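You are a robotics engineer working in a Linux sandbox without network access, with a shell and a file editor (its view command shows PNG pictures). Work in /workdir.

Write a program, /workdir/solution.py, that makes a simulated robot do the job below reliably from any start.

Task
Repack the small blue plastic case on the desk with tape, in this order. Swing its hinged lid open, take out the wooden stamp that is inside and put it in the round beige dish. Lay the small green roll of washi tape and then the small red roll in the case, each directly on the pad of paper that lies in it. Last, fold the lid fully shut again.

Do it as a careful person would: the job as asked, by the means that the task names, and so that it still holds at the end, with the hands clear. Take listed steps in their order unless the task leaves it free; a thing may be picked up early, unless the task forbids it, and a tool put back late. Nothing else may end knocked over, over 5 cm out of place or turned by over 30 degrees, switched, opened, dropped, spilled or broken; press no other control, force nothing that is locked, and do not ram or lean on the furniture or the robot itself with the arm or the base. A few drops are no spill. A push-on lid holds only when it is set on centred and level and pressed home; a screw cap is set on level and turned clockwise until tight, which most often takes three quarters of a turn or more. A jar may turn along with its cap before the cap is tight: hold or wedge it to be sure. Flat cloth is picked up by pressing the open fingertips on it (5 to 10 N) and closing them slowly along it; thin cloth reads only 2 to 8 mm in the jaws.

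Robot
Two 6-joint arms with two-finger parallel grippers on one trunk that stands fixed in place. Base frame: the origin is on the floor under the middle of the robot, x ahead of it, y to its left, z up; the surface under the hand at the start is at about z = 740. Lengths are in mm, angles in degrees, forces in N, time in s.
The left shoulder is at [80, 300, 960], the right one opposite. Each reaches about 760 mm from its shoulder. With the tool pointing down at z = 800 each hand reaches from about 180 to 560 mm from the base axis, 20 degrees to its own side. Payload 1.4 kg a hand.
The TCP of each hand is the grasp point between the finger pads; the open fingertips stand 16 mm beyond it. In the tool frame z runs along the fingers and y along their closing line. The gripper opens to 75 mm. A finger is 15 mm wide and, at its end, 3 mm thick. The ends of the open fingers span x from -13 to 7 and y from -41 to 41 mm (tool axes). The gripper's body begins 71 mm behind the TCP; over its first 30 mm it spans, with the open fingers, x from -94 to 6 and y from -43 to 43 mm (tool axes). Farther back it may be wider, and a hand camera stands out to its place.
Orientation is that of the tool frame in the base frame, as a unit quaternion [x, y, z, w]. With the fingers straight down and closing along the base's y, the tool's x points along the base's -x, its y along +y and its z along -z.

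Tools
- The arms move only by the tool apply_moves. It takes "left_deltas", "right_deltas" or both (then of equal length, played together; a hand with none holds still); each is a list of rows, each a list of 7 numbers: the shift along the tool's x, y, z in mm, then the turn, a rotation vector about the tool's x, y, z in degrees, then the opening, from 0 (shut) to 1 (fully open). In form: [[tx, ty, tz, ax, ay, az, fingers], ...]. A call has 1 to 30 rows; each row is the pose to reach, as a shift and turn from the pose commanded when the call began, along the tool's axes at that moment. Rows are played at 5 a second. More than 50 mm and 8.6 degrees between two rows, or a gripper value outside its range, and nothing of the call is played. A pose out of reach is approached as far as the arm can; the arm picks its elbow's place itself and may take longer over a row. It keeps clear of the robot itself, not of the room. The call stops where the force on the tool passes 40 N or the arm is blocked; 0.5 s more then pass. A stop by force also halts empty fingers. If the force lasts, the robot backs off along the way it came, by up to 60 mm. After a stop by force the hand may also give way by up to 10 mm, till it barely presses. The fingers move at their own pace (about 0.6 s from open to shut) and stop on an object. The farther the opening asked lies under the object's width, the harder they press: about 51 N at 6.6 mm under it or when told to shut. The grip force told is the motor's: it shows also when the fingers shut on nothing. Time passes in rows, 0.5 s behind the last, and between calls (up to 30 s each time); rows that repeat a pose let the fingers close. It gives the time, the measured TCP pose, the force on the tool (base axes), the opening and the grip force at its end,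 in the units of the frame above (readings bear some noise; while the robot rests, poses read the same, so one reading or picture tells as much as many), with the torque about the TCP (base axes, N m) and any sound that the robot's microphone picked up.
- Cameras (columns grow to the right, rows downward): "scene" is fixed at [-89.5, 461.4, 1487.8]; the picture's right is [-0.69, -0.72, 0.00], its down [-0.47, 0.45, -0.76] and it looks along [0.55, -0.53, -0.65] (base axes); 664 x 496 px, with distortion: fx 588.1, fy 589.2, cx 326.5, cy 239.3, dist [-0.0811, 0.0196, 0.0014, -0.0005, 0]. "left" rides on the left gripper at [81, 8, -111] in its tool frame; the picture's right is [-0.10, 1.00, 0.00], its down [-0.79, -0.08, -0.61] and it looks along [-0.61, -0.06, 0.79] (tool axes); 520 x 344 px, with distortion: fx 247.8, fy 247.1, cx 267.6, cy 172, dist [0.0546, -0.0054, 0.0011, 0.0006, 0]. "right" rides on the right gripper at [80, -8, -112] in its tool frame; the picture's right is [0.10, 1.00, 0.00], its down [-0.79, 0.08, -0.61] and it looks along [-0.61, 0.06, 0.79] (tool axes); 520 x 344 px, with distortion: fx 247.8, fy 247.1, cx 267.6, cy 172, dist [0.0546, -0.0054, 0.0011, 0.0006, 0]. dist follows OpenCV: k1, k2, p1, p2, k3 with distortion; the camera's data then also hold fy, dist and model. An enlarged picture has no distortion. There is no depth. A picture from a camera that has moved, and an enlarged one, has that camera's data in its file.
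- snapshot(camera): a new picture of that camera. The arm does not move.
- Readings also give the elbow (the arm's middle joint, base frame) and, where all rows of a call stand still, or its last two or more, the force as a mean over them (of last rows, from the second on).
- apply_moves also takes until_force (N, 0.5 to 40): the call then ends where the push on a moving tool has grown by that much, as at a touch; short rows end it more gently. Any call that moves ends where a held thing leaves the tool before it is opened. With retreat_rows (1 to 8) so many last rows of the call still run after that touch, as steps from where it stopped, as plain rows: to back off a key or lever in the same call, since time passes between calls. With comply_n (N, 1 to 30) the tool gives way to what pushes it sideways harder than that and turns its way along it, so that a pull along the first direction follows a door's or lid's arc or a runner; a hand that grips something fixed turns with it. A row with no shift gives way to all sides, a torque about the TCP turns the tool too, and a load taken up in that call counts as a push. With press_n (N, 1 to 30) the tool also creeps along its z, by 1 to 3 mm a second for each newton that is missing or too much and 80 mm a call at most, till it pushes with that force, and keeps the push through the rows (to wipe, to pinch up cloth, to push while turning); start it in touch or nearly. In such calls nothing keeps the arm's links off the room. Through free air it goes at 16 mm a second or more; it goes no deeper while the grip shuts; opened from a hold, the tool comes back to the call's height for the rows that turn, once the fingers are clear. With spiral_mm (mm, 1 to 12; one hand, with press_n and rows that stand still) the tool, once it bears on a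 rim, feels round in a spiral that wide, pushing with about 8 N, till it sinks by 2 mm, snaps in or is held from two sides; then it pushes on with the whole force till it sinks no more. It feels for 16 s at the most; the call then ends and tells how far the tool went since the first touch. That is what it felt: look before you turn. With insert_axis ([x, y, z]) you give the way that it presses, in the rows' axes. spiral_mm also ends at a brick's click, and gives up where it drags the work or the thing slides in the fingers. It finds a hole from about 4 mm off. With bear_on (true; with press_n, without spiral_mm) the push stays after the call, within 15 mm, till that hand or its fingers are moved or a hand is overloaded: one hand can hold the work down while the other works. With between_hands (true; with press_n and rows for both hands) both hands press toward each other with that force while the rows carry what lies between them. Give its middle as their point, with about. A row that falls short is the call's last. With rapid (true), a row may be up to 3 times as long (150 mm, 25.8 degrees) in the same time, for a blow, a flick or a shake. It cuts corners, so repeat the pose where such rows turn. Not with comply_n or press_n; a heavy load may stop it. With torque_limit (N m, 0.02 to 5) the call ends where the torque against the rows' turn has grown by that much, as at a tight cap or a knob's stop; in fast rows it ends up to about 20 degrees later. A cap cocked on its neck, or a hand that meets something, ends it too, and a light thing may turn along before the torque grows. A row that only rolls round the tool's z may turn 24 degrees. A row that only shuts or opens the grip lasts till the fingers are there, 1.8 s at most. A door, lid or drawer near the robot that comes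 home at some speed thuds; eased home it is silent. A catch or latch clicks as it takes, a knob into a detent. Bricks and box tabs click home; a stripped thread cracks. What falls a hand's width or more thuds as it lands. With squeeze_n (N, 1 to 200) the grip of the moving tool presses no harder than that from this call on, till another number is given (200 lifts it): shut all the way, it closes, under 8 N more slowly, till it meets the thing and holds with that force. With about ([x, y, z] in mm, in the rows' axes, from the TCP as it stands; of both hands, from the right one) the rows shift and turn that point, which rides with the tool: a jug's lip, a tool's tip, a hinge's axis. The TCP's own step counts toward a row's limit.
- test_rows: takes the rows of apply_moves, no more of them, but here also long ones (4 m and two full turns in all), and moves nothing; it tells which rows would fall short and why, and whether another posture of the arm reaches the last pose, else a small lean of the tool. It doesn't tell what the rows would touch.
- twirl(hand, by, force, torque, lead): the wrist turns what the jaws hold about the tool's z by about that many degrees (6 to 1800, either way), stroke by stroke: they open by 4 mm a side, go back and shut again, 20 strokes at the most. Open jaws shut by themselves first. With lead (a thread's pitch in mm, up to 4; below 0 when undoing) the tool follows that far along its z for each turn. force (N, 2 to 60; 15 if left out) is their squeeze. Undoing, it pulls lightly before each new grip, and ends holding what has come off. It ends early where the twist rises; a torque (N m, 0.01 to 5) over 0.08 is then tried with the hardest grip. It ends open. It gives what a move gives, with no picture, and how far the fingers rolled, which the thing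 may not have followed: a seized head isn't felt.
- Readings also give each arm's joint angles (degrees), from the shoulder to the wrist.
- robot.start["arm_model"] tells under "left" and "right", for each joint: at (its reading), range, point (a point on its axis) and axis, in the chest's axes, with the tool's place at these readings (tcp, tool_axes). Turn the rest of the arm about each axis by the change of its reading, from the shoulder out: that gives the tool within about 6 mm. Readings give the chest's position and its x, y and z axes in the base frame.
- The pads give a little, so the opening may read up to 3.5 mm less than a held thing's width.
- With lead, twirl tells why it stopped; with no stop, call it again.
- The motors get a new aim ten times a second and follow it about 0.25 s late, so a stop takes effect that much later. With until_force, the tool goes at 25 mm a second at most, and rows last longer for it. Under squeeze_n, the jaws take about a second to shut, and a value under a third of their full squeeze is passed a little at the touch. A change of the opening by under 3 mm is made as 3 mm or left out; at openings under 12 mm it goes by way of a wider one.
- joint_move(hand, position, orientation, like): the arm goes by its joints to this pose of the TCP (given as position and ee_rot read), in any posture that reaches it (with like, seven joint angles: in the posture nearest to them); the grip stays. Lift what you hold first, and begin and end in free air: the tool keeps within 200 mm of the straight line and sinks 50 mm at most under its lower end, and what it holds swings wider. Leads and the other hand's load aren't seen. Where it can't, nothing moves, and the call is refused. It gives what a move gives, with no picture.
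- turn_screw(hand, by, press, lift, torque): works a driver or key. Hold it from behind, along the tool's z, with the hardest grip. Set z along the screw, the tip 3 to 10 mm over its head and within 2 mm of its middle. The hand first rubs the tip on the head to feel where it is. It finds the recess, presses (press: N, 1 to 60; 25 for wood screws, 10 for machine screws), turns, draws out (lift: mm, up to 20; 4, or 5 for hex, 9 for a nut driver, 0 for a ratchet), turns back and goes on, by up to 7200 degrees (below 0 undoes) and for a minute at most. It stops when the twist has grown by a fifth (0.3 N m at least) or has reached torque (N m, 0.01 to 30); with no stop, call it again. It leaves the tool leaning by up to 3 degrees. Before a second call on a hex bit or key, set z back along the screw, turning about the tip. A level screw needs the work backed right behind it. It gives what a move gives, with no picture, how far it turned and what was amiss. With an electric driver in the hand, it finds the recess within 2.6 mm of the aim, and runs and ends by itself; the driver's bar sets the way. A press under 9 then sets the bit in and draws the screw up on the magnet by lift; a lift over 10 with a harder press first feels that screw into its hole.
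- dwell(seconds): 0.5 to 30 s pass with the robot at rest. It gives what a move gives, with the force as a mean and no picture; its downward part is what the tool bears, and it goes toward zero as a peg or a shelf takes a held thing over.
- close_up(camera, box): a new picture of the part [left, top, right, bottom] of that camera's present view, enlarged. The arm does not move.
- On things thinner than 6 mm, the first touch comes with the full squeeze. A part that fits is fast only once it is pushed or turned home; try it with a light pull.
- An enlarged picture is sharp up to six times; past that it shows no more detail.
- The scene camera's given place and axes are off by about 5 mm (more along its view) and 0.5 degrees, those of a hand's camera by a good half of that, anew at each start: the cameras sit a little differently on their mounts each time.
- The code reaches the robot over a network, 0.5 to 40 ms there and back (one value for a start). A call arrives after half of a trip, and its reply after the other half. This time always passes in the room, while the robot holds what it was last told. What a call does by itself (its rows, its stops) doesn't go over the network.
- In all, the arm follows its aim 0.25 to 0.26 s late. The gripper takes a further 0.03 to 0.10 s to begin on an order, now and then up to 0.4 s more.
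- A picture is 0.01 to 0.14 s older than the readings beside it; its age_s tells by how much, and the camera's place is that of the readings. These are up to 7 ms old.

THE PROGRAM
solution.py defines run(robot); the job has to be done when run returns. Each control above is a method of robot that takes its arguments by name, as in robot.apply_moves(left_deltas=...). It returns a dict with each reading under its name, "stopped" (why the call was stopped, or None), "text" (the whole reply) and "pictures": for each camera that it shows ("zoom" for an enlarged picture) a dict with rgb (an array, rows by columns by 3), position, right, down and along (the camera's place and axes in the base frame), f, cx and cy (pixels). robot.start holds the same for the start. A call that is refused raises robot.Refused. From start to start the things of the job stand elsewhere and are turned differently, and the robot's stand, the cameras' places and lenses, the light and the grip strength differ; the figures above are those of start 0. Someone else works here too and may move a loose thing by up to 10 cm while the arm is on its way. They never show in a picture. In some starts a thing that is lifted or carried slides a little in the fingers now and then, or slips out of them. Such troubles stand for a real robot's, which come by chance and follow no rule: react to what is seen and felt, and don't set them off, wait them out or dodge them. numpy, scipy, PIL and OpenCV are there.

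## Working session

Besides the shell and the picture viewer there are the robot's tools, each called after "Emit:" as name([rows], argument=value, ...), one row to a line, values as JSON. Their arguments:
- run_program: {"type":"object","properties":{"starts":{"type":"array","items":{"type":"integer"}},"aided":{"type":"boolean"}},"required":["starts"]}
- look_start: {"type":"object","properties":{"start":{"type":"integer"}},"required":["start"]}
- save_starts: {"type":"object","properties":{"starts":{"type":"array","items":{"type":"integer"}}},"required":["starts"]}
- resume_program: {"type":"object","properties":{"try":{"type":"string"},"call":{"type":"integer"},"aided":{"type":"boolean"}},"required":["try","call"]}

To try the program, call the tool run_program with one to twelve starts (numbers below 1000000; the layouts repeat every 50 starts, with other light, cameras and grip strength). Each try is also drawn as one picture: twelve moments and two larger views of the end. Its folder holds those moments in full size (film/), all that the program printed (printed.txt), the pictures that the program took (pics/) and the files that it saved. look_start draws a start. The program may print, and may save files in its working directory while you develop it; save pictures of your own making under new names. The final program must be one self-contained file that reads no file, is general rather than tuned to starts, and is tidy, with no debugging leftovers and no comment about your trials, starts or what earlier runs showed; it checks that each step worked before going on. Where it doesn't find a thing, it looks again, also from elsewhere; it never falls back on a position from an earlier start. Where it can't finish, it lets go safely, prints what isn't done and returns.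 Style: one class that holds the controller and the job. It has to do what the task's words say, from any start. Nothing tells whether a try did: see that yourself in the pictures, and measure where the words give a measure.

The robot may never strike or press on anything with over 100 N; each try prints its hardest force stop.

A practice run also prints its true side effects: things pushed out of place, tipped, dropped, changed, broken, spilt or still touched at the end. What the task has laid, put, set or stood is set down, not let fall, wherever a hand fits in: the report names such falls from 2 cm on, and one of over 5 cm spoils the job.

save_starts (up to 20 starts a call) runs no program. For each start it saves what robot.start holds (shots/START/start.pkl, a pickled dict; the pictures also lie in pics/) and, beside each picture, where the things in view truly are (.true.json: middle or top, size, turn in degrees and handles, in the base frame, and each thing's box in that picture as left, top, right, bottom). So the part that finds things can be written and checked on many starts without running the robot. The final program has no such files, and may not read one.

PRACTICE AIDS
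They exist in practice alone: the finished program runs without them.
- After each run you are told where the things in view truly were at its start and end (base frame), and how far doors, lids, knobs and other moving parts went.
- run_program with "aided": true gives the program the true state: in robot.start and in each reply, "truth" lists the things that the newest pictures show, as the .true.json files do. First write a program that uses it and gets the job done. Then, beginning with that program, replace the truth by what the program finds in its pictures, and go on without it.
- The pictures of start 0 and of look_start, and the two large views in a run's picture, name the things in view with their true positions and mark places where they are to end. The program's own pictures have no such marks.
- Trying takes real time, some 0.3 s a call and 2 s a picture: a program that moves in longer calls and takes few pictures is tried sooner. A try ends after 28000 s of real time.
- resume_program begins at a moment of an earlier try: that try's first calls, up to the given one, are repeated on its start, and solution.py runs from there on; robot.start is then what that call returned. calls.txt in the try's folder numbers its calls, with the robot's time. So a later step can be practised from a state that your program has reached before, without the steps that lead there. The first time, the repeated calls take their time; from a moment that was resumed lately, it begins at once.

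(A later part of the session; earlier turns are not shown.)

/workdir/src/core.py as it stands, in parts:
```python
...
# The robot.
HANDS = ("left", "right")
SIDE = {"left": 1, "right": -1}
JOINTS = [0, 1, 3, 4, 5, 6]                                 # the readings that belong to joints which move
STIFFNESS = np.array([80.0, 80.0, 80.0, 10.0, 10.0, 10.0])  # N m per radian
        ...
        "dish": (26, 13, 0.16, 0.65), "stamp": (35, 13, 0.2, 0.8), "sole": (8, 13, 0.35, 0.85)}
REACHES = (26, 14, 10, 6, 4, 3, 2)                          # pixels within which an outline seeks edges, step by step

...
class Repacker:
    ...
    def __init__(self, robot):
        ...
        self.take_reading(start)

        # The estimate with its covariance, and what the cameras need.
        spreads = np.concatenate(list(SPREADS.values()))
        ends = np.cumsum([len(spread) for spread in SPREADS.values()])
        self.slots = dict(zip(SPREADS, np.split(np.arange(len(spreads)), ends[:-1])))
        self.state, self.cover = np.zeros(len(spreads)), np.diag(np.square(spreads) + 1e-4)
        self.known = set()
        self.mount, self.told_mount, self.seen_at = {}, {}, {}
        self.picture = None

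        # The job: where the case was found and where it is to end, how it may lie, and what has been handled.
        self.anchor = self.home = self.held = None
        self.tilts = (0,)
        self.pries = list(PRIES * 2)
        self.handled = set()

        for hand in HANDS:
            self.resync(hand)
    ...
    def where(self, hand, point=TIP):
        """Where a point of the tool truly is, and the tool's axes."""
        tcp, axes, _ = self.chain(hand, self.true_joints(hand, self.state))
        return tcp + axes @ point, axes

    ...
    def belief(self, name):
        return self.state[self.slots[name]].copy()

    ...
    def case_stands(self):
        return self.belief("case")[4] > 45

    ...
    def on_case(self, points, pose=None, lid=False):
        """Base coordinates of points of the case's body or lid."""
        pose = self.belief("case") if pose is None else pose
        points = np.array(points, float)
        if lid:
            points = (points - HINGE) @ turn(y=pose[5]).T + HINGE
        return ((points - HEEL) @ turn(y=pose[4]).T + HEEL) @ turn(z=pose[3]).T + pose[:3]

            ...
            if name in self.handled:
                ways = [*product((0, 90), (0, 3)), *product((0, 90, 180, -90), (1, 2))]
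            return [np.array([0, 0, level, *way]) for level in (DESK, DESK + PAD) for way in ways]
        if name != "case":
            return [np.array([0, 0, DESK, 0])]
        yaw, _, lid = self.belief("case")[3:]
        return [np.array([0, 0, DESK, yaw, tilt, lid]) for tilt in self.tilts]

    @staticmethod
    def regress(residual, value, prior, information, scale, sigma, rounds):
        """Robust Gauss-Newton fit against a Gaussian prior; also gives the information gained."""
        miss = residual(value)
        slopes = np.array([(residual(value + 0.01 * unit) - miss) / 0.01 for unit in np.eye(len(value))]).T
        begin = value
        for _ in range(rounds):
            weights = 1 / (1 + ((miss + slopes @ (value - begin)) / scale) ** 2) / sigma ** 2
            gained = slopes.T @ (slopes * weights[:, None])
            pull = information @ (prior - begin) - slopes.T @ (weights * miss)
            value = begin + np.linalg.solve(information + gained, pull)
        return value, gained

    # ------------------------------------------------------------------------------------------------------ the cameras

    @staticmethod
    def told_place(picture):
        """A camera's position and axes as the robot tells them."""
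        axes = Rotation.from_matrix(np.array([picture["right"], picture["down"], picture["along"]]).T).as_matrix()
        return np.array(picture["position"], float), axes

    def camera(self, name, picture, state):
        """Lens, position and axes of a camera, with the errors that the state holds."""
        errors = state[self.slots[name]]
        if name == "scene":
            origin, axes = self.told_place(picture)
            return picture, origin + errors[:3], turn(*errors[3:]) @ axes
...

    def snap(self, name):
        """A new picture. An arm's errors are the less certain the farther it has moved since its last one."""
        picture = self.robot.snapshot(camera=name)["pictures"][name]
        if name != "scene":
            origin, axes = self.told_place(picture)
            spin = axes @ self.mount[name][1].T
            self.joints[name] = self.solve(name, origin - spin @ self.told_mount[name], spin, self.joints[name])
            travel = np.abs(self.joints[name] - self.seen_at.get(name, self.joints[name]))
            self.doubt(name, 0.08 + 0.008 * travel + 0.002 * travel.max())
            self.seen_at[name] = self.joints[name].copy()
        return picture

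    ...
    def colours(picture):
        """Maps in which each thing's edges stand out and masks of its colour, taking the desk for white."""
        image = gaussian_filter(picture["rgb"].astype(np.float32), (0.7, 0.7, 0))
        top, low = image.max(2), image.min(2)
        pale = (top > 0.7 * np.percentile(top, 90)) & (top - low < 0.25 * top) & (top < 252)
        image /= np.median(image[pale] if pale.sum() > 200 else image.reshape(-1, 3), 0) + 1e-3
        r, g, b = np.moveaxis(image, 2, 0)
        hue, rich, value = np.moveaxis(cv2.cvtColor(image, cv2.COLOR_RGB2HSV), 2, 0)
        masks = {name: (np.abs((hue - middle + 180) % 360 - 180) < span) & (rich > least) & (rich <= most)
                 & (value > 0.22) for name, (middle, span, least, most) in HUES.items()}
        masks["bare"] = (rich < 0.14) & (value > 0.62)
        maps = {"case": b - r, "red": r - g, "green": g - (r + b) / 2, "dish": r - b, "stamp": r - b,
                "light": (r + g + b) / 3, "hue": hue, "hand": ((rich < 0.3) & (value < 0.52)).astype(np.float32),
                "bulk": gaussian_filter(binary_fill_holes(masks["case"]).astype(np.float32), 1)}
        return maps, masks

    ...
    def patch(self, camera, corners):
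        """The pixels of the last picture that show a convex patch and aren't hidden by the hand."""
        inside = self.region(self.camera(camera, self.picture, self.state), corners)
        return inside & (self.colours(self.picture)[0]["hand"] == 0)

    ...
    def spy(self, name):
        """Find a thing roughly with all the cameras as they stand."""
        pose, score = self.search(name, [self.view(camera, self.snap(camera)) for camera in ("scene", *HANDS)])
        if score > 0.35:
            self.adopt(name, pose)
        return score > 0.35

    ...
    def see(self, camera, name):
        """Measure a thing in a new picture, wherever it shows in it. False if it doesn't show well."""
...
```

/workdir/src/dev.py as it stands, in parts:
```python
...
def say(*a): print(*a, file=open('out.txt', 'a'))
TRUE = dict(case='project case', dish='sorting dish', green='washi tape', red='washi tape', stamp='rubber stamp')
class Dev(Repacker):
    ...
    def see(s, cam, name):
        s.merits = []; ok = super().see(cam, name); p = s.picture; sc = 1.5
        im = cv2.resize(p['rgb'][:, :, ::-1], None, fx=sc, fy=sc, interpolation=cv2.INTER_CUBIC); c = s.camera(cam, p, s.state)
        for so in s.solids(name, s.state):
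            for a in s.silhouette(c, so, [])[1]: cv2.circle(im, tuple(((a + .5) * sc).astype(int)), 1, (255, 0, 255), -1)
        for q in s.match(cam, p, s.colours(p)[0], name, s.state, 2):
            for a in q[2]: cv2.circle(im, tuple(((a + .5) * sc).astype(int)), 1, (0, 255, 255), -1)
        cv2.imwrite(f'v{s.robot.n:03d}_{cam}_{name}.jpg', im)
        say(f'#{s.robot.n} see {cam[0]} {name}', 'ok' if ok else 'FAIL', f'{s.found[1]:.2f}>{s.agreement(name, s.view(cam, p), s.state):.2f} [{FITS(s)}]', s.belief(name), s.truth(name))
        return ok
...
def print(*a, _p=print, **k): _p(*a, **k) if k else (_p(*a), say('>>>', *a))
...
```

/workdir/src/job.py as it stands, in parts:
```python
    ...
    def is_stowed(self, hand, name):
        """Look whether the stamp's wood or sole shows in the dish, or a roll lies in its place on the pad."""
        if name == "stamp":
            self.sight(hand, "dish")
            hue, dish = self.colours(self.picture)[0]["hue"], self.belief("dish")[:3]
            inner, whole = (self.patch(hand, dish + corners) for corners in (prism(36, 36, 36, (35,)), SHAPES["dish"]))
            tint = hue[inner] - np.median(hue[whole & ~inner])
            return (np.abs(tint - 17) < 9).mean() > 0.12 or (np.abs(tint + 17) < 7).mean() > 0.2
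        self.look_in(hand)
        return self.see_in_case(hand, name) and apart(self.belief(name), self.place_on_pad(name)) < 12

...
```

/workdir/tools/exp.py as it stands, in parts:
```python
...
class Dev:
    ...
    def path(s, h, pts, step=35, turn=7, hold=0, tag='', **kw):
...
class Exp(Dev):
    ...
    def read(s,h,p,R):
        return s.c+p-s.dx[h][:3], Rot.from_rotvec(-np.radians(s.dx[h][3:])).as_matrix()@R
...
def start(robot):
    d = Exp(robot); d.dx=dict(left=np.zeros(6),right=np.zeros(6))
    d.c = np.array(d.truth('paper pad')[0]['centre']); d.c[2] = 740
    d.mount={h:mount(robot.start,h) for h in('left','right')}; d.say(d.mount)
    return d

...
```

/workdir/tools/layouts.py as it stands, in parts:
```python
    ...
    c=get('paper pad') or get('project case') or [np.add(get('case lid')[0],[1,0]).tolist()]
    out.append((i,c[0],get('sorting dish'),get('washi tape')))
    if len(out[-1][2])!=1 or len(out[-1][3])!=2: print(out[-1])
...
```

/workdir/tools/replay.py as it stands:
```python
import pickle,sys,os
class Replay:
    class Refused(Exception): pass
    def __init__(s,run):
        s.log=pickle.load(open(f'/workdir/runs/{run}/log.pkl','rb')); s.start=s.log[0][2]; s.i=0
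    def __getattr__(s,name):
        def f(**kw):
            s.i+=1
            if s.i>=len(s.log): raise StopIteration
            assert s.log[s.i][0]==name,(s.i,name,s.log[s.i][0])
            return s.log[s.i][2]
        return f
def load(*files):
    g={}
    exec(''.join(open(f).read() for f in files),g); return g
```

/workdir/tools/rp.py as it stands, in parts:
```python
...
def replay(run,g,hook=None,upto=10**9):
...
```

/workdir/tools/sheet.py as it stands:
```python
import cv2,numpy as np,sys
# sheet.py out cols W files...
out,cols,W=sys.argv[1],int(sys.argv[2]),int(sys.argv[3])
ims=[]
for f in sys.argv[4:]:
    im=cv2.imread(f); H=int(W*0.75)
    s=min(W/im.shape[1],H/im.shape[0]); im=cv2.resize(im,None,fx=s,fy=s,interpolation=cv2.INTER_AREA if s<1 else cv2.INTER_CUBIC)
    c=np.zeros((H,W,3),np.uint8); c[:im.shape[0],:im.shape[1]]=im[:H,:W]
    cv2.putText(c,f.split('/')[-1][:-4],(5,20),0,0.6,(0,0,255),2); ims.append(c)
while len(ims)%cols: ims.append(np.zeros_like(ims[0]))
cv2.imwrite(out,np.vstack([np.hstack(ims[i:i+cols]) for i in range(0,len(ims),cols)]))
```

Emit:
save_starts(starts=[1040,1041,1042,1043,1044,1045,1046,1047,1048,1049,1050,1051,1052,1053,1054,1055,1056,1057,1058,1059])

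```text
shots/1040: start.pkl, pics/000_scene.true.json, pics/000_right.true.json, pics/000_left.true.json
shots/1041: start.pkl, pics/000_scene.true.json, pics/000_right.true.json, pics/000_left.true.json
shots/1042: start.pkl, pics/000_scene.true.json, pics/000_right.true.json, pics/000_left.true.json
shots/1043: start.pkl, pics/000_scene.true.json, pics/000_right.true.json, pics/000_left.true.json
shots/1044: start.pkl, pics/000_scene.true.json, pics/000_right.true.json, pics/000_left.true.json
shots/1045: start.pkl, pics/000_scene.true.json, pics/000_right.true.json, pics/000_left.true.json
shots/1046: start.pkl, pics/000_scene.true.json, pics/000_right.true.json, pics/000_left.true.json
shots/1047: start.pkl, pics/000_scene.true.json, pics/000_right.true.json, pics/000_left.true.json
shots/1048: start.pkl, pics/000_scene.true.json, pics/000_right.true.json, pics/000_left.true.json
shots/1049: start.pkl, pics/000_scene.true.json, pics/000_right.true.json, pics/000_left.true.json
shots/1050: start.pkl, pics/000_scene.true.json, pics/000_right.true.json, pics/000_left.true.json
shots/1051: start.pkl, pics/000_scene.true.json, pics/000_right.true.json, pics/000_left.true.json
shots/1052: start.pkl, pics/000_scene.true.json, pics/000_right.true.json, pics/000_left.true.json
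shots/1053: start.pkl, pics/000_scene.true.json, pics/000_right.true.json, pics/000_left.true.json
shots/1054: start.pkl, pics/000_scene.true.json, pics/000_right.true.json, pics/000_left.true.json
shots/1055: start.pkl, pics/000_scene.true.json, pics/000_right.true.json, pics/000_left.true.json
shots/1056: start.pkl, pics/000_scene.true.json, pics/000_right.true.json, pics/000_left.true.json
shots/1057: start.pkl, pics/000_scene.true.json, pics/000_right.true.json, pics/000_left.true.json
shots/1058: start.pkl, pics/000_scene.true.json, pics/000_right.true.json, pics/000_left.true.json
shots/1059: start.pkl, pics/000_scene.true.json, pics/000_right.true.json, pics/000_left.true.json
```

Emit:
save_starts(starts=[1060,1061,1062,1063,1064,1065,1066,1067,1068,1069,1070,1071,1072,1073,1074,1075,1076,1077,1078,1079])

```text
shots/1060: start.pkl, pics/000_scene.true.json, pics/000_right.true.json, pics/000_left.true.json
shots/1061: start.pkl, pics/000_scene.true.json, pics/000_right.true.json, pics/000_left.true.json
shots/1062: start.pkl, pics/000_scene.true.json, pics/000_right.true.json, pics/000_left.true.json
shots/1063: start.pkl, pics/000_scene.true.json, pics/000_right.true.json, pics/000_left.true.json
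shots/1064: start.pkl, pics/000_scene.true.json, pics/000_right.true.json, pics/000_left.true.json
shots/1065: start.pkl, pics/000_scene.true.json, pics/000_right.true.json, pics/000_left.true.json
shots/1066: start.pkl, pics/000_scene.true.json, pics/000_right.true.json, pics/000_left.true.json
shots/1067: start.pkl, pics/000_scene.true.json, pics/000_right.true.json, pics/000_left.true.json
shots/1068: start.pkl, pics/000_scene.true.json, pics/000_right.true.json, pics/000_left.true.json
shots/1069: start.pkl, pics/000_scene.true.json, pics/000_right.true.json, pics/000_left.true.json
shots/1070: start.pkl, pics/000_scene.true.json, pics/000_right.true.json, pics/000_left.true.json
shots/1071: start.pkl, pics/000_scene.true.json, pics/000_right.true.json, pics/000_left.true.json
shots/1072: start.pkl, pics/000_scene.true.json, pics/000_right.true.json, pics/000_left.true.json
shots/1073: start.pkl, pics/000_scene.true.json, pics/000_right.true.json, pics/000_left.true.json
shots/1074: start.pkl, pics/000_scene.true.json, pics/000_right.true.json, pics/000_left.true.json
shots/1075: start.pkl, pics/000_scene.true.json, pics/000_right.true.json, pics/000_left.true.json
shots/1076: start.pkl, pics/000_scene.true.json, pics/000_right.true.json, pics/000_left.true.json
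shots/1077: start.pkl, pics/000_scene.true.json, pics/000_right.true.json, pics/000_left.true.json
shots/1078: start.pkl, pics/000_scene.true.json, pics/000_right.true.json, pics/000_left.true.json
shots/1079: start.pkl, pics/000_scene.true.json, pics/000_right.true.json, pics/000_left.true.json
```

Emit:
save_starts(starts=[1080,1081,1082,1083,1084,1085,1086,1087,1088,1089,1090,1091,1092,1093,1094,1095,1096,1097,1098,1099])

```text
shots/1080: start.pkl, pics/000_scene.true.json, pics/000_right.true.json, pics/000_left.true.json
shots/1081: start.pkl, pics/000_scene.true.json, pics/000_right.true.json, pics/000_left.true.json
shots/1082: start.pkl, pics/000_scene.true.json, pics/000_right.true.json, pics/000_left.true.json
shots/1083: start.pkl, pics/000_scene.true.json, pics/000_right.true.json, pics/000_left.true.json
shots/1084: start.pkl, pics/000_scene.true.json, pics/000_right.true.json, pics/000_left.true.json
shots/1085: start.pkl, pics/000_scene.true.json, pics/000_right.true.json, pics/000_left.true.json
shots/1086: start.pkl, pics/000_scene.true.json, pics/000_right.true.json, pics/000_left.true.json
shots/1087: start.pkl, pics/000_scene.true.json, pics/000_right.true.json, pics/000_left.true.json
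shots/1088: start.pkl, pics/000_scene.true.json, pics/000_right.true.json, pics/000_left.true.json
shots/1089: start.pkl, pics/000_scene.true.json, pics/000_right.true.json, pics/000_left.true.json
shots/1090: start.pkl, pics/000_scene.true.json, pics/000_right.true.json, pics/000_left.true.json
shots/1091: start.pkl, pics/000_scene.true.json, pics/000_right.true.json, pics/000_left.true.json
shots/1092: start.pkl, pics/000_scene.true.json, pics/000_right.true.json, pics/000_left.true.json
shots/1093: start.pkl, pics/000_scene.true.json, pics/000_right.true.json, pics/000_left.true.json
shots/1094: start.pkl, pics/000_scene.true.json, pics/000_right.true.json, pics/000_left.true.json
shots/1095: start.pkl, pics/000_scene.true.json, pics/000_right.true.json, pics/000_left.true.json
shots/1096: start.pkl, pics/000_scene.true.json, pics/000_right.true.json, pics/000_left.true.json
shots/1097: start.pkl, pics/000_scene.true.json, pics/000_right.true.json, pics/000_left.true.json
shots/1098: start.pkl, pics/000_scene.true.json, pics/000_right.true.json, pics/000_left.true.json
shots/1099: start.pkl, pics/000_scene.true.json, pics/000_right.true.json, pics/000_left.true.json
```

```bash
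cd /workdir && cat tools/rp.py; cat > tools/camstat.py <<'EOF'
import cv2,numpy as np,glob,pickle,os
from scipy.ndimage import gaussian_filter
rows={}
if os.path.exists('/workdir/tools/camstat.pkl'): rows=pickle.load(open('/workdir/tools/camstat.pkl','rb'))
for f in glob.glob('/workdir/shots/*/pics/000_*.png')+glob.glob('/workdir/runs/*/pics/000_*.png'):
    d=f.split('/')[3]
    if 'start' not in d and 'runs' in f: continue
    st=d.split('start')[-1]; cam=f.split('_')[-1][:-4]
    if not st.isdigit() or (int(st),cam) in rows: continue
    im=cv2.imread(f)[:,:,::-1].astype(np.float32); top=im.max(2); mid=np.median(im,2)
    sel=(top<250)&(mid>0.5*np.percentile(mid,90)); ch=np.median((im/(im.mean(2,keepdims=True)+1))[sel],0)
    g=im.mean(2); hp=g-cv2.medianBlur(g,3); flat=(gaussian_filter(np.abs(g-gaussian_filter(g,3)),3)<4)&(top<245)
    n=(g-gaussian_filter(g,1.5))[flat].std(); cn=((im[...,0]-im[...,2])-gaussian_filter(im[...,0]-im[...,2],2))[flat].std()
    gr=lambda a:np.hypot(*np.gradient(a)); g1=gr(gaussian_filter(g,0.3)); g2=gr(gaussian_filter(g,2)); sharp=np.percentile(g1,99.7)/np.percentile(g2,99.7)
    rows[int(st),cam]=dict(f=f,cast=1-ch.min()/ch.max(),ch=ch,level=np.percentile(mid,80),clip=(top>=252).mean(),noise=n,cnoise=cn,sharp=sharp,dark=np.percentile(mid,10)/np.percentile(mid,80))
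pickle.dump(rows,open('/workdir/tools/camstat.pkl','wb'))
for cams in (('scene',),('left','right')):
    R={k:v for k,v in rows.items() if k[1] in cams}; print(cams,len(R))
    for key,sg in (('cast',-1),('level',1),('clip',-1),('noise',-1),('cnoise',-1),('sharp',1),('dark',-1)):
        o=sorted(R,key=lambda k:sg*R[k][key]); print(f'  {key:6} med {np.median([v[key] for v in R.values()]):.2f} worst',' '.join(f'{k[0]}{k[1][0]}:{R[k][key]:.2f}' for k in o[:7]))
EOF
python tools/camstat.py
```

```text
# rp.py run [dir] : replay a run's vision events through the present code; overlays in /tmp/rp/run
import sys,os,shutil,glob; sys.path.insert(0,'/workdir/tools')
from replay import *
def replay(run,g,hook=None,upto=10**9):
    run=os.path.basename(glob.glob(f'/workdir/runs/{run}*')[0]); out='/tmp/rp/'+run
    shutil.rmtree(out,ignore_errors=True); os.makedirs(out); os.chdir(out)
    r=Replay(run); d=g['Dev'](r)
    for name,a,k,n,(j,s,w) in pickle.load(open(f'/workdir/runs/{run}/events.pkl','rb')):
        if n>=upto: break
        r.i=d.robot.n=n; d.robot.log=r.log[:n+1]; d.joints,d.sent,d.width=j,s,w
        d.now=[x[2] for x in r.log[:n+1] if x[0]!='snapshot' and 'left_width' in x[2]][-1]
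        if hook is None or not hook(d,name,a,n): getattr(d,name)(*a,**k)
    return d
def code(): return load('/workdir/src/core.py','/workdir/src/job.py','/workdir/src/dev.py')
if __name__=='__main__':
    g=code()
    for run in sys.argv[1:]:
        replay(run,g); print(run); print(open('out.txt').read())
('scene',) 230
  cast   med 0.04 worst 10s:0.23 1068s:0.21 21s:0.17 86s:0.13 37s:0.13 83s:0.12 1097s:0.12
  level  med 191.00 worst 1001s:151.00 1047s:154.00 1002s:156.00 37s:157.00 203s:157.00 8s:158.00 1022s:158.00
  clip   med 0.01 worst 1092s:0.14 10s:0.13 13s:0.13 1016s:0.12 1009s:0.12 43s:0.11 1084s:0.10
  noise  med 1.45 worst 1008s:2.38 65s:2.24 1007s:2.24 31s:2.23 121s:2.22 1004s:2.15 1050s:2.14
  cnoise med 1.12 worst 65s:1.74 31s:1.72 53s:1.68 121s:1.66 14s:1.66 1008s:1.64 1040s:1.63
  sharp  med 2.74 worst 78s:2.23 76s:2.33 1026s:2.34 1046s:2.35 238s:2.36 1089s:2.36 215s:2.37
  dark   med 0.17 worst 1076s:0.33 1035s:0.31 101s:0.30 244s:0.29 105s:0.29 73s:0.29 75s:0.29
('left', 'right') 460
  cast   med 0.04 worst 318r:0.40 10l:0.23 18l:0.20 1093l:0.17 212l:0.16 1081l:0.15 1097r:0.13
  level  med 206.00 worst 35l:146.00 206l:159.00 1094r:162.00 1052r:163.00 64r:163.00 202r:164.00 31l:167.00
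  clip   med 0.00 worst 318r:0.38 1080r:0.37 66l:0.37 108l:0.34 1056l:0.33 1031l:0.28 43r:0.27
  noise  med 1.27 worst 1034l:2.20 1084l:2.20 66r:2.18 1027r:2.18 318l:2.16 8l:2.15 81r:2.15
  cnoise med 1.02 worst 318l:1.69 81r:1.65 1084l:1.65 1034l:1.65 8l:1.63 1014l:1.62 38l:1.61
  sharp  med 2.29 worst 1039l:1.64 1087l:1.73 80l:1.73 68l:1.75 1013r:1.76 4l:1.76 47r:1.76
  dark   med 0.25 worst 1080r:0.34 1030r:0.34 1047r:0.33 1087r:0.33 1011r:0.32 14r:0.32 75r:0.32
```

```bash
cd /workdir && python - <<'EOF'
p='src/core.py'; s=open(p).read()
def rep(a,b):
    global s
    assert s.count(a)==1,(s.count(a),a)
    s=s.replace(a,b)
rep('''        self.mount, self.told_mount, self.seen_at = {}, {}, {}
''','''        self.mount, self.told_mount, self.seen_at = {}, {}, {}
        self.cast = {name: self.find_cast(start["pictures"][name]) for name in CAMERAS}
''')
rep('''HANDS = ("left", "right")
''','''HANDS = ("left", "right")
CAMERAS = ("scene", *HANDS)
''')
rep('''for camera in ("scene", *HANDS)])''','''for camera in CAMERAS])''')
rep('''    def snap(self, name):
        """A new picture. An arm's errors are the less certain the farther it has moved since its last one."""
        picture = self.robot.snapshot(camera=name)["pictures"][name]
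        if name != "scene":
''','''    @staticmethod
    def find_cast(picture):
        """A camera's colour cast: the commonest tint in a wide view, where most things are white or grey."""
        pixels = picture["rgb"].reshape(-1, 3)
        pixels = pixels[(pixels.max(1) < BURNT) & (pixels.min(1) > 20)]
        tints = pixels / pixels.mean(1, keepdims=True)
        cast = np.median(tints, 0)
        for _ in range(3):
            off = np.abs(tints - cast).max(1)
            cast = np.median(tints[off <= np.median(off)], 0)
        return cast

    def snap(self, name):
        """A new picture without its cast. An arm's errors are the less certain the farther it has moved meanwhile."""
        picture = self.robot.snapshot(camera=name)["pictures"][name]
        even = (picture["rgb"] / self.cast[name]).astype(np.float32)
        picture = {**picture, "rgb": np.where(picture["rgb"] < BURNT, even, even.max(2, keepdims=True))}
        if name != "scene":
''')
rep('''        image = gaussian_filter(picture["rgb"].astype(np.float32), (0.7, 0.7, 0))
        top, low = image.max(2), image.min(2)
        pale = (top > 0.7 * np.percentile(top, 90)) & (top - low < 0.25 * top) & (top < 252)
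''','''        image = gaussian_filter(picture["rgb"], (0.7, 0.7, 0))
        top, low = image.max(2), image.min(2)
        pale = (top > 0.7 * np.percentile(top, 90)) & (top - low < 0.25 * top)
''')
rep('''REACHES = (26''','''BURNT = 250                                                 # from this value on, a colour channel may be cut off
REACHES = (26''')
open(p,'w').write(s)
p='src/dev.py'; s=open(p).read()
rep("im = cv2.resize(p['rgb'][:, :, ::-1], None","im = cv2.resize(p['rgb'][:, :, ::-1].clip(0, 255).astype(np.uint8), None")
open(p,'w').write(s)
EOF
cat > /tmp/cast.py <<'EOF'
import sys,pickle,cv2,numpy as np; sys.path.insert(0,'/workdir/tools')
from replay import load
g=load('/workdir/src/core.py'); R=g['Repacker']
rows=pickle.load(open('/workdir/tools/camstat.pkl','rb')); rng=np.random.default_rng(0)
out={}
for k,v in list(rows.items())[::3]+[((318,'right'),rows[318,'right'])]:
    im=cv2.imread(v['f'])[:,:,::-1]
    for tag,gain in (('same',(1,1,1)),('warm',(1.4,1,.75)),('cool',(.7,1,1.4)),('over',(1.6,1.5,1.4)),('under',(.4,.4,.4))):
        c=R.find_cast({'rgb':np.clip(im*np.array(gain),0,255).astype(np.uint8)})/np.array(gain)/v['ch']
        out.setdefault((k[1]=='scene',tag),[]).append((1-c.min()/c.max(),k))
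for k,L in out.items(): L.sort(); print(k,np.median([a for a,_ in L]).round(3),[(round(a,3),b) for a,b in L[-3:]])
EOF
python /tmp/cast.py
```

```text
(True, 'same') 0.004 [(np.float64(0.026), (101, 'scene')), (np.float64(0.03), (1015, 'scene')), (np.float64(0.033), (316, 'scene'))]
(True, 'warm') 0.021 [(np.float64(0.078), (0, 'scene')), (np.float64(0.078), (3, 'scene')), (np.float64(0.088), (1046, 'scene'))]
(True, 'cool') 0.019 [(np.float64(0.08), (1021, 'scene')), (np.float64(0.088), (0, 'scene')), (np.float64(0.092), (3, 'scene'))]
(True, 'over') 0.026 [(np.float64(0.088), (1093, 'scene')), (np.float64(0.095), (3, 'scene')), (np.float64(0.096), (1046, 'scene'))]
(True, 'under') 0.005 [(np.float64(0.029), (1016, 'scene')), (np.float64(0.034), (1015, 'scene')), (np.float64(0.043), (58, 'scene'))]
(False, 'same') 0.017 [(np.float64(0.017), (318, 'right'))]
(False, 'warm') 0.06 [(np.float64(0.06), (318, 'right'))]
(False, 'cool') 0.003 [(np.float64(0.003), (318, 'right'))]
(False, 'over') 0.061 [(np.float64(0.061), (318, 'right'))]
(False, 'under') 0.006 [(np.float64(0.006), (318, 'right'))]
```

```bash
cd /workdir && sed -i 's/\[::3\]/[1::5]/' /tmp/cast.py && python /tmp/cast.py | sed 's/np.float64//g' | tail -5
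cat > tools/stress2.py <<'EOF'
"""Replay the looks of dev runs with degraded pictures; report looks that fail or differ from the plain replay."""
import sys,os,glob,pickle,copy; sys.path.insert(0,'/workdir/tools')
from replay import *
import numpy as np, cv2
from scipy.ndimage import gaussian_filter
cv2.setNumThreads(1)
KINDS=dict(plain={},warm=dict(gain=(1.45,1.05,.82)),cool=dict(gain=(.78,1.0,1.4)),hot=dict(gain=(1.7,1.15,.8)),green=dict(gain=(.85,1.2,.85)),
  over=dict(gain=(1.35,)*3),under=dict(gain=(.5,)*3,noise=2),blur=dict(blur=1.5),noise=dict(noise=6),pale=dict(sat=.75),rich=dict(sat=1.3),gam=dict(gamma=.75),hard=dict(gamma=1.35))
def degrade(rgb,rng,gain=(1,1,1),blur=0,noise=0,sat=1,gamma=1):
    x=rgb.astype(np.float32); m=x.mean(2,keepdims=True); x=(m+(x-m)*sat).clip(0,255)
    x=255*(x/255)**gamma
    if blur: x=gaussian_filter(x,(blur,blur,0))
    x=x*np.array(gain)+rng.normal(0,1,x.shape)*noise
    return x.clip(0,255).round().astype(np.uint8)
def one(run,kind,g):
    run=os.path.basename(glob.glob(f'/workdir/runs/{run}*')[0]); r=Replay(run); rng=np.random.default_rng(0)
    for _,_,rep in r.log:
        for p in rep.get('pictures',{}).values():
            if _ is not None and 'done' not in p: p['rgb']=degrade(p['rgb'],rng,**KINDS[kind]); p['done']=1
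    out=f'/tmp/rp/{run}_{kind}'; os.makedirs(out,exist_ok=True); os.chdir(out); open('out.txt','w')
    d=g['Dev'](r); res=[]; stage=0
    for name,a,k,n,(j,s,w) in pickle.load(open(f'/workdir/runs/{run}/events.pkl','rb')):
        r.i=d.robot.n=n; d.robot.log=r.log[:n+1]; d.joints,d.sent,d.width=j,s,w
        d.now=[x[2] for x in r.log[:n+1] if x[0]!='snapshot' and 'left_width' in x[2]][-1]
        if name=='adopt' and a[0]=='case': d.tilts=(0,90) if a[1][5]<45 and stage==0 else (0,); stage|=a[1][5]>45
        ok=getattr(d,name)(*a,**k)
        if name=='spy' and a[0]=='case' and d.anchor is None: d.anchor=d.belief('case')
        if name in('see','spy','see_in_case'):
            th=a[-1]; b=d.belief(th); extra=None
            if name!='spy':
                at,ax=d.where(a[0],np.zeros(3)); rel=b[:3]-at
                if th=='case' and not d.case_stands(): extra=d.colours(d.picture)[1]['case'][d.patch(a[0],d.on_case(g['MOUTH']))].mean()
                if th=='dish':
                    hue=d.colours(d.picture)[0]['hue']; inner,whole=(d.patch(a[0],b[:3]+c) for c in (g['prism'](36,36,36,(35,)),g['SHAPES']['dish']))
                    t=hue[inner]-np.median(hue[whole&~inner]); extra=max((np.abs(t-17)<9).mean()/.12,(np.abs(t+17)<7).mean()/.2)
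            else: rel=b[:3]
            res.append((d.robot.n,name,a,bool(ok),rel,b,extra))
    return res
if __name__=='__main__':
    import warnings; warnings.simplefilter('ignore')
    g=load('/workdir/src/core.py','/workdir/src/job.py','/workdir/src/dev.py')
    for run in sys.argv[1].split(','):
        base=one(run,'plain',g); print(run,'plain fails',[(x[0],x[2]) for x in base if not x[3]],flush=True)
        for kind in (sys.argv[2].split(',') if len(sys.argv)>2 else list(KINDS)[1:]):
            bad=[]; res=one(run,kind,g); worst=[]
            for x,y in zip(base,res):
                tag=f'#{x[0]} {x[1][:3] if x[1]!="see_in_case" else "in"} {x[2][-1]}'; dd=np.linalg.norm(x[4]-y[4])
                if x[3]!=y[3]: bad.append(f'{tag} {"found" if y[3] else "LOST"}')
                elif x[3]:
                    if x[1]!='spy': worst.append(dd)
                    if dd>(15 if x[1]=='spy' else 3): bad.append(f'{tag} off {dd:.0f}')
                    if x[2][-1]=='case' and abs(x[5][5]-y[5][5])>2: bad.append(f'{tag} lid {x[5][5]:.0f}>{y[5][5]:.0f}')
                    if x[2][-1]=='case' and x[6] is not None and (x[6]<.8)!=(y[6]<.8): bad.append(f'{tag} mouth {x[6]:.2f}>{y[6]:.2f}')
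                    if x[2][-1]=='dish' and x[6] is not None and (x[6]<1)!=(y[6]<1): bad.append(f'{tag} tint {x[6]:.2f}>{y[6]:.2f}')
            print(f'  {kind:6} med {np.median(worst):.1f}','; '.join(bad)[:330],flush=True)
EOF
(OMP_NUM_THREADS=1 python tools/stress2.py 072_start238 > /tmp/s1.txt 2>&1 &); OMP_NUM_THREADS=1 timeout 550 python tools/stress2.py 072_start237 > /tmp/s2.txt 2>&1; cat /tmp/s1.txt /tmp/s2.txt
```

```text
(True, 'same') 0.004 [((0.012), (59, 'scene')), ((0.014), (1076, 'scene')), ((0.026), (101, 'scene'))]
(True, 'warm') 0.02 [((0.054), (61, 'scene')), ((0.059), (1053, 'scene')), ((0.088), (1046, 'scene'))]
(True, 'cool') 0.017 [((0.059), (1010, 'scene')), ((0.06), (1047, 'scene')), ((0.064), (1046, 'scene'))]
(True, 'over') 0.023 [((0.067), (61, 'scene')), ((0.083), (1028, 'scene')), ((0.096), (1046, 'scene'))]
(True, 'under') 0.005 [((0.025), (101, 'scene')), ((0.029), (1008, 'scene')), ((0.043), (58, 'scene'))]
Still running in the background as job /tmp/bash_jobs.1000/ed61dd6b6814 (pid 17274).
```

```bash
sleep 45; cat /tmp/s1.txt /tmp/s2.txt; python /tmp/cast.py | sed 's/np.float64//g' | grep False
```

```text
072_start238 plain fails []
  warm   med 1.0 #74 see dish off 8; #74 see dish tint 0.01>1.83; #86 see dish LOST
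  cool   med 0.8 #74 see dish off 3; #86 see dish off 4
  hot    med 2.4 #14 see case off 5; #16 see case off 4; #20 see case off 3; #22 see case off 3; #23 see case off 3; #29 see case off 4; #50 see case off 4; #58 see case off 3; #59 see case off 3; #74 see dish LOST; #76 see case off 4; #77 see stamp off 4; #86 see dish LOST; #96 see dish off 9; #143 see case off 4; #152 see case off 4
  green  med 0.2 
  over   med 0.6 #74 see dish off 9; #86 see dish off 5
  under  med 0.2 
  blur   med 0.9 #14 see case off 13; #16 see case off 5; #22 see case off 4
  noise  med 0.3 
  pale   med 0.1 
072_start237 plain fails []
  warm   med 0.7 #78 see dish tint 0.00>1.01; #92 see dish LOST
  cool   med 0.5 
  hot    med 1.6 #29 see case off 4; #35 see case off 3; #78 see dish LOST; #83 see stamp off 5; #92 see dish LOST; #103 see dish LOST
  green  med 0.1 
  over   med 0.6 
  under  med 0.3 
  blur   med 0.9 #9 spy green LOST; #108 see green off 3; #110 see green off 3
  noise  med 0.4 
(False, 'same') 0.002 [((0.017), (318, 'right')), ((0.017), (318, 'right')), ((0.02), (1080, 'right'))]
(False, 'warm') 0.019 [((0.074), (1081, 'left')), ((0.086), (1, 'left')), ((0.104), (1093, 'left'))]
(False, 'cool') 0.016 [((0.056), (1, 'left')), ((0.057), (1018, 'left')), ((0.061), (1058, 'left'))]
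(False, 'over') 0.024 [((0.087), (1081, 'left')), ((0.094), (1, 'left')), ((0.105), (1093, 'left'))]
(False, 'under') 0.002 [((0.011), (74, 'right')), ((0.013), (1086, 'right')), ((0.054), (66, 'left'))]
```

```bash
cd /workdir && cat /tmp/s1.txt /tmp/s2.txt | grep -E "rich|gam|hard"; python tools/sheet.py /workdir/view/s.jpg 4 390 /tmp/rp/072_start238_{plain,warm,hot,over}/v074* /tmp/rp/072_start238_{plain,warm,hot,over}/v086*  /tmp/rp/072_start238_{plain,warm,hot,over}/v096*; grep -h "dish" /tmp/rp/072_start238_{plain,warm,over}/out.txt | cut -c1-200
```

```text
#6 spy dish ok 0.89 [448.2 168.3 740.    0. ] d [12.2 11.3  0. ] yaw 98.0 tilt 0
#74 see l dish ok 0.87>0.88 [65/65 10/10 65/65 65/65 65/65 65/65] [426.4 165.8 740.    0. ] d [-9.6  8.8 -0. ] yaw 98.0 tilt 0
#86 see l dish ok 0.82>0.84 [47/47 47/47 47/47 47/47 45/45 45/45] [427.5 163.6 740.    0. ] d [-8.5  6.6 -0. ] yaw 98.0 tilt 0
#96 see l dish ok 0.90>0.92 [67/67 67/67 67/67 67/67 68/68 68/68] [427.5 163.6 740.    0. ] d [-8.5  5.6 -0. ] yaw 99.0 tilt 0
#6 spy dish ok 0.67 [437.2 163.5 740.    0. ] d [1.2 6.5 0. ] yaw 98.0 tilt 0
#74 see l dish ok 0.55>0.55 [17/17 15/15 17/17 17/17 17/17 17/17] [431.8 162.1 740.    0. ] d [-4.2  5.1  0. ] yaw 98.0 tilt 0
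#86 see l dish FAIL 0.37>0.31 [11/11 11/11 11/11 9/9 12/12 13/13] [432.4 160.2 740.    0. ] d [-3.6  3.2  0. ] yaw 98.0 tilt 0
#96 see l dish ok 0.45>0.51 [29/29 6/6 28/29 24/25 26/27 26/27] [432.3 160.4 740.    0. ] d [-3.7  2.4 -0. ] yaw 99.0 tilt 0
#6 spy dish ok 0.68 [437.6 163.5 740.    0. ] d [1.6 6.5 0. ] yaw 98.0 tilt 0
#74 see l dish ok 0.56>0.53 [14/14 19/19 14/14 15/15 14/14 14/14] [433.8 164.5 740.    0. ] d [-2.2  7.5 -0. ] yaw 98.0 tilt 0
#86 see l dish ok 0.56>0.60 [22/22 18/19 22/22 20/21 23/23 23/23] [434.2 162.2 740.    0. ] d [-1.8  5.2 -0. ] yaw 98.0 tilt 0
#96 see l dish ok 0.62>0.64 [41/41 41/41 41/41 41/42 41/41 39/39] [433.8 162.9 740.    0. ] d [-2.2  4.9 -0. ] yaw 99.0 tilt 0
```

View /workdir/view/s.jpg

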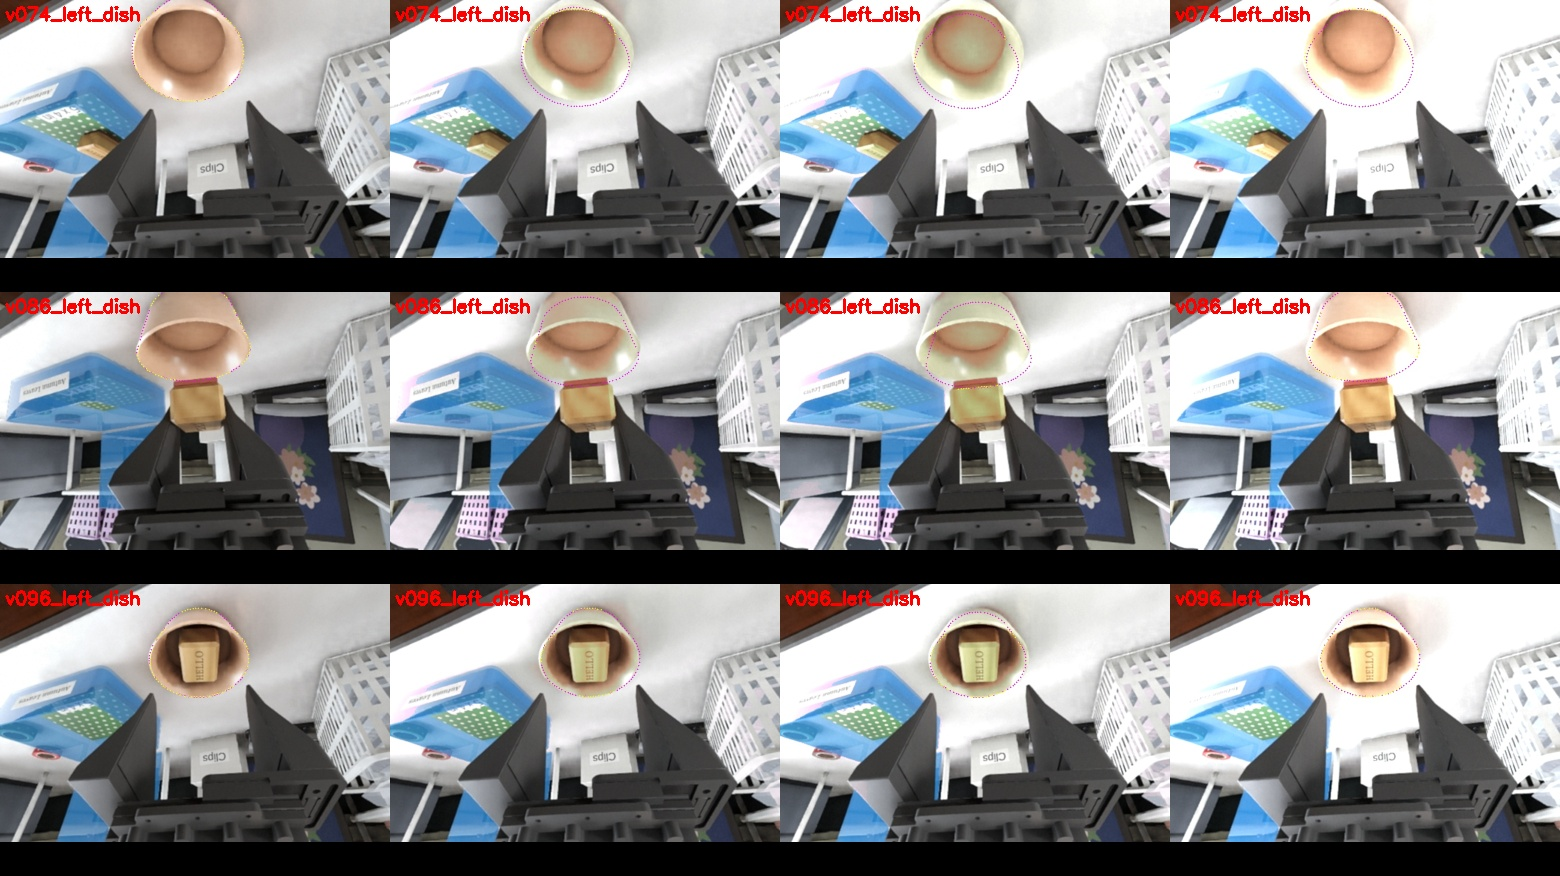

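```bash
cd /workdir && python - <<'EOF'
p='src/core.py'; s=open(p).read()
def rep(a,b):
    global s
    assert s.count(a)==1,(s.count(a),a)
    s=s.replace(a,b)
rep('''    def snap(self, name):
        """A new picture without its cast. An arm's errors are the less certain the farther it has moved meanwhile."""
        picture = self.robot.snapshot(camera=name)["pictures"][name]
        even = (picture["rgb"] / self.cast[name]).astype(np.float32)
        picture = {**picture, "rgb": np.where(picture["rgb"] < BURNT, even, even.max(2, keepdims=True))}
''','''    @staticmethod
    def develop(picture, cast):
        """A picture without its cast. Where red or blue is cut off, it follows the trend of the other two channels."""
        burnt, image = picture["rgb"] >= BURNT, (picture["rgb"] / cast).astype(np.float32)
        image = np.where(burnt, image.max(2, keepdims=True), image)
        return {**picture, "rgb": np.where(burnt, np.maximum(image, 2 * image[..., 1:2] - image[..., ::-1]), image)}

    def snap(self, name):
        """A new picture. An arm's errors are the less certain the farther it has moved since its last one."""
        picture = self.develop(self.robot.snapshot(camera=name)["pictures"][name], self.cast[name])
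''')
open(p,'w').write(s)
EOF
(OMP_NUM_THREADS=1 python tools/stress2.py 072_start238 warm,cool,hot,over,rich,gam,hard > /tmp/s1.txt 2>&1 &); OMP_NUM_THREADS=1 timeout 560 python tools/stress2.py 072_start237 warm,cool,hot,over,rich,gam,hard > /tmp/s2.txt 2>&1; sleep 5; cat /tmp/s1.txt /tmp/s2.txt
```

```text
072_start238 plain fails []
  warm   med 1.0 #96 see dish tint 3.56>0.96
  cool   med 0.7 #86 see dish off 4
  hot    med 2.4 #14 see case off 5; #16 see case off 4; #22 see case off 3; #23 see case off 3; #29 see case off 4; #50 see case off 4; #58 see case off 3; #59 see case off 3; #76 see case off 4; #77 see stamp off 4; #143 see case off 3; #152 see case off 4
  over   med 0.7 #16 see case lid 0>3; #74 see dish off 9; #86 see dish off 4; #96 see dish tint 3.56>0.07
  rich   med 0.1 
  gam    med 0.4 
  hard   med 0.5 
072_start237 plain fails []
  warm   med 0.5 #103 see dish tint 3.47>0.74
  cool   med 0.2 
  hot    med 1.3 #29 see case off 3; #35 see case off 3; #103 see dish tint 3.47>0.79
  over   med 0.6 #103 see dish tint 3.47>0.17
  rich   med 0.1 
```

```bash
cd /workdir && ls -d runs/0{5,6,7}*/log.pkl | wc -l; cat > tools/dishset.py <<'EOF'
"""Collect hand pictures of the dish (empty or with the stamp) along with its inner and whole regions."""
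import sys,os,glob,pickle; sys.path.insert(0,'/workdir/tools')
from replay import *
import numpy as np
g=load('/workdir/src/core.py','/workdir/src/job.py'); out=[]; seen=set()
for f in sorted(glob.glob('/workdir/runs/0[567]*/events.pkl'))[::-1]:
    run=f.split('/')[3]; r=Replay(run)
    if 'truth' not in r.start: continue
    d=None
    for name,a,k,n,(j,s,w) in pickle.load(open(f,'rb')):
        if name!='see' or a[1]!='dish' or w['left']<70: continue
        T={t['name']:t for t in r.log[n+1][2]['truth']}
        if 'sorting dish' not in T: continue
        c=np.array(T['sorting dish']['centre']); st=T.get('rubber stamp'); full=bool(st) and np.hypot(*(np.array(st['centre'])-c)[:2])<30
        key=(run.split('_')[1],full,st['tilt']>20 if full else 0)
        if key in seen: continue
        d=g['Repacker'](r); r.i=n; d.joints,d.sent,d.width=j,s,w
        if not d.see('left','dish'): continue
        seen.add(key); b=d.belief('dish')[:3]
        inner,whole=(d.patch('left',b+c) for c in (g['prism'](36,36,36,(35,)),g['SHAPES']['dish']))
        ys,xs=np.where(whole)
        out.append(dict(run=run,n=n,full=full,tilt=st['tilt'] if full else 0,rgb=r.log[n+1][2]['pictures']['left']['rgb'],start=r.start['pictures']['left']['rgb'],inner=inner,whole=whole))
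pickle.dump(out,open('/workdir/tools/dishset.pkl','wb')); print(len(out),sum(o['full'] for o in out),sum(o['tilt']>20 for o in out))
EOF
timeout 560 python tools/dishset.py
```

```text
71
79 43 0
```

```bash
cd /workdir && cat > /tmp/dv.py <<'EOF'
import sys,pickle; sys.path.insert(0,'/workdir/tools')
from stress2 import *
g=load('/workdir/src/core.py','/workdir/src/job.py'); R=g['Repacker']
D=pickle.load(open('/workdir/tools/dishset.pkl','rb'))
tiles=[]
for o in [x for x in D if x['full']][:16]+[x for x in D if not x['full']][:16]:
    ys,xs=np.where(o['whole']); cy,cx=int(ys.mean()),int(xs.mean()); im=np.pad(o['rgb'],((100,100),(100,100),(0,0)))[cy+20:cy+180,cx+20:cx+180].copy()
    m=np.pad(o['inner'],100)[cy+20:cy+180,cx+20:cx+180].astype(np.uint8); cv2.drawContours(im,cv2.findContours(m,0,1)[0],-1,(0,255,0),1); tiles.append(im)
cv2.imwrite('/workdir/view/s.jpg',np.vstack([np.hstack(tiles[i:i+8]) for i in range(0,32,8)])[:,:,::-1])
EOF
python /tmp/dv.py
```

```text
(no output)
```

View /workdir/view/s.jpg

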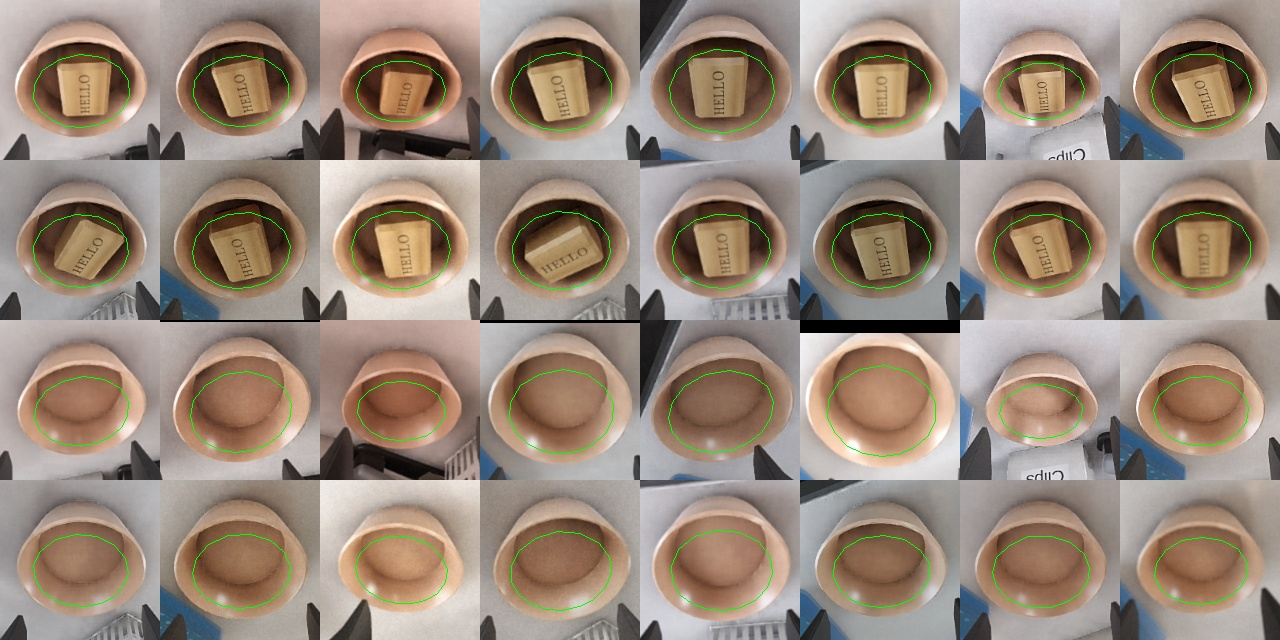

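```bash
cd /workdir && cat > /tmp/df.py <<'EOF'
import sys,pickle; sys.path.insert(0,'/workdir/tools')
from stress2 import *
g=load('/workdir/src/core.py','/workdir/src/job.py'); R=g['Repacker']
D=pickle.load(open('/workdir/tools/dishset.pkl','rb')); rng=np.random.default_rng(0)
for kind,kw in KINDS.items():
    F=[]
    for o in D:
        p=R.develop({'rgb':degrade(o['rgb'],rng,**kw)},R.find_cast({'rgb':degrade(o['start'],rng,**kw)})); m=R.colours(p)[0]
        t=m['hue'][o['inner']]-np.median(m['hue'][o['whole']&~o['inner']]); L=m['light'][o['inner']]
        F.append((o['full'],max((np.abs(t-17)<9).mean()/.12,(np.abs(t+17)<7).mean()/.2),np.percentile(L,8)/np.percentile(L,80),np.percentile(L,15)/np.percentile(L,75)))
    F=np.array(F); a,b=F[F[:,0]==1],F[F[:,0]==0]
    print(f'{kind:6}',' | '.join(f'{n} full {a[:,i].min():.2f}-{a[:,i].max():.2f} empty {b[:,i].min():.2f}-{b[:,i].max():.2f}' for i,n in ((1,'tint'),(2,'c8'),(3,'c15'))))
EOF
python /tmp/df.py
```

```text
plain  tint full 2.57-3.84 empty 0.00-0.05 | c8 full 0.21-0.45 empty 0.52-0.76 | c15 full 0.26-0.53 empty 0.61-0.82
warm   tint full 0.03-3.53 empty 0.00-0.26 | c8 full 0.21-0.43 empty 0.53-0.77 | c15 full 0.25-0.51 empty 0.61-0.82
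cool   tint full 2.08-3.78 empty 0.00-0.04 | c8 full 0.21-0.45 empty 0.52-0.76 | c15 full 0.26-0.53 empty 0.61-0.82
hot    tint full 0.02-2.14 empty 0.00-1.68 | c8 full 0.21-0.43 empty 0.53-0.78 | c15 full 0.25-0.51 empty 0.61-0.85
green  tint full 1.67-3.84 empty 0.00-0.09 | c8 full 0.21-0.45 empty 0.52-0.76 | c15 full 0.26-0.53 empty 0.61-0.82
over   tint full 0.02-3.74 empty 0.00-0.08 | c8 full 0.21-0.44 empty 0.52-0.76 | c15 full 0.25-0.52 empty 0.61-0.82
under  tint full 2.75-3.79 empty 0.00-0.15 | c8 full 0.21-0.45 empty 0.52-0.77 | c15 full 0.26-0.53 empty 0.61-0.82
blur   tint full 2.71-3.80 empty 0.00-0.03 | c8 full 0.23-0.46 empty 0.52-0.77 | c15 full 0.27-0.54 empty 0.61-0.82
noise  tint full 2.64-3.83 empty 0.03-0.27 | c8 full 0.21-0.45 empty 0.52-0.76 | c15 full 0.26-0.53 empty 0.60-0.82
pale   tint full 2.71-3.84 empty 0.00-0.06 | c8 full 0.21-0.45 empty 0.52-0.76 | c15 full 0.26-0.53 empty 0.61-0.82
rich   tint full 0.83-3.86 empty 0.00-0.08 | c8 full 0.21-0.45 empty 0.52-0.76 | c15 full 0.26-0.53 empty 0.60-0.82
gam    tint full 2.32-3.86 empty 0.00-0.08 | c8 full 0.31-0.55 empty 0.61-0.82 | c15 full 0.36-0.62 empty 0.68-0.86
hard   tint full 2.38-3.82 empty 0.00-0.06 | c8 full 0.13-0.35 empty 0.42-0.70 | c15 full 0.16-0.43 empty 0.52-0.77
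```

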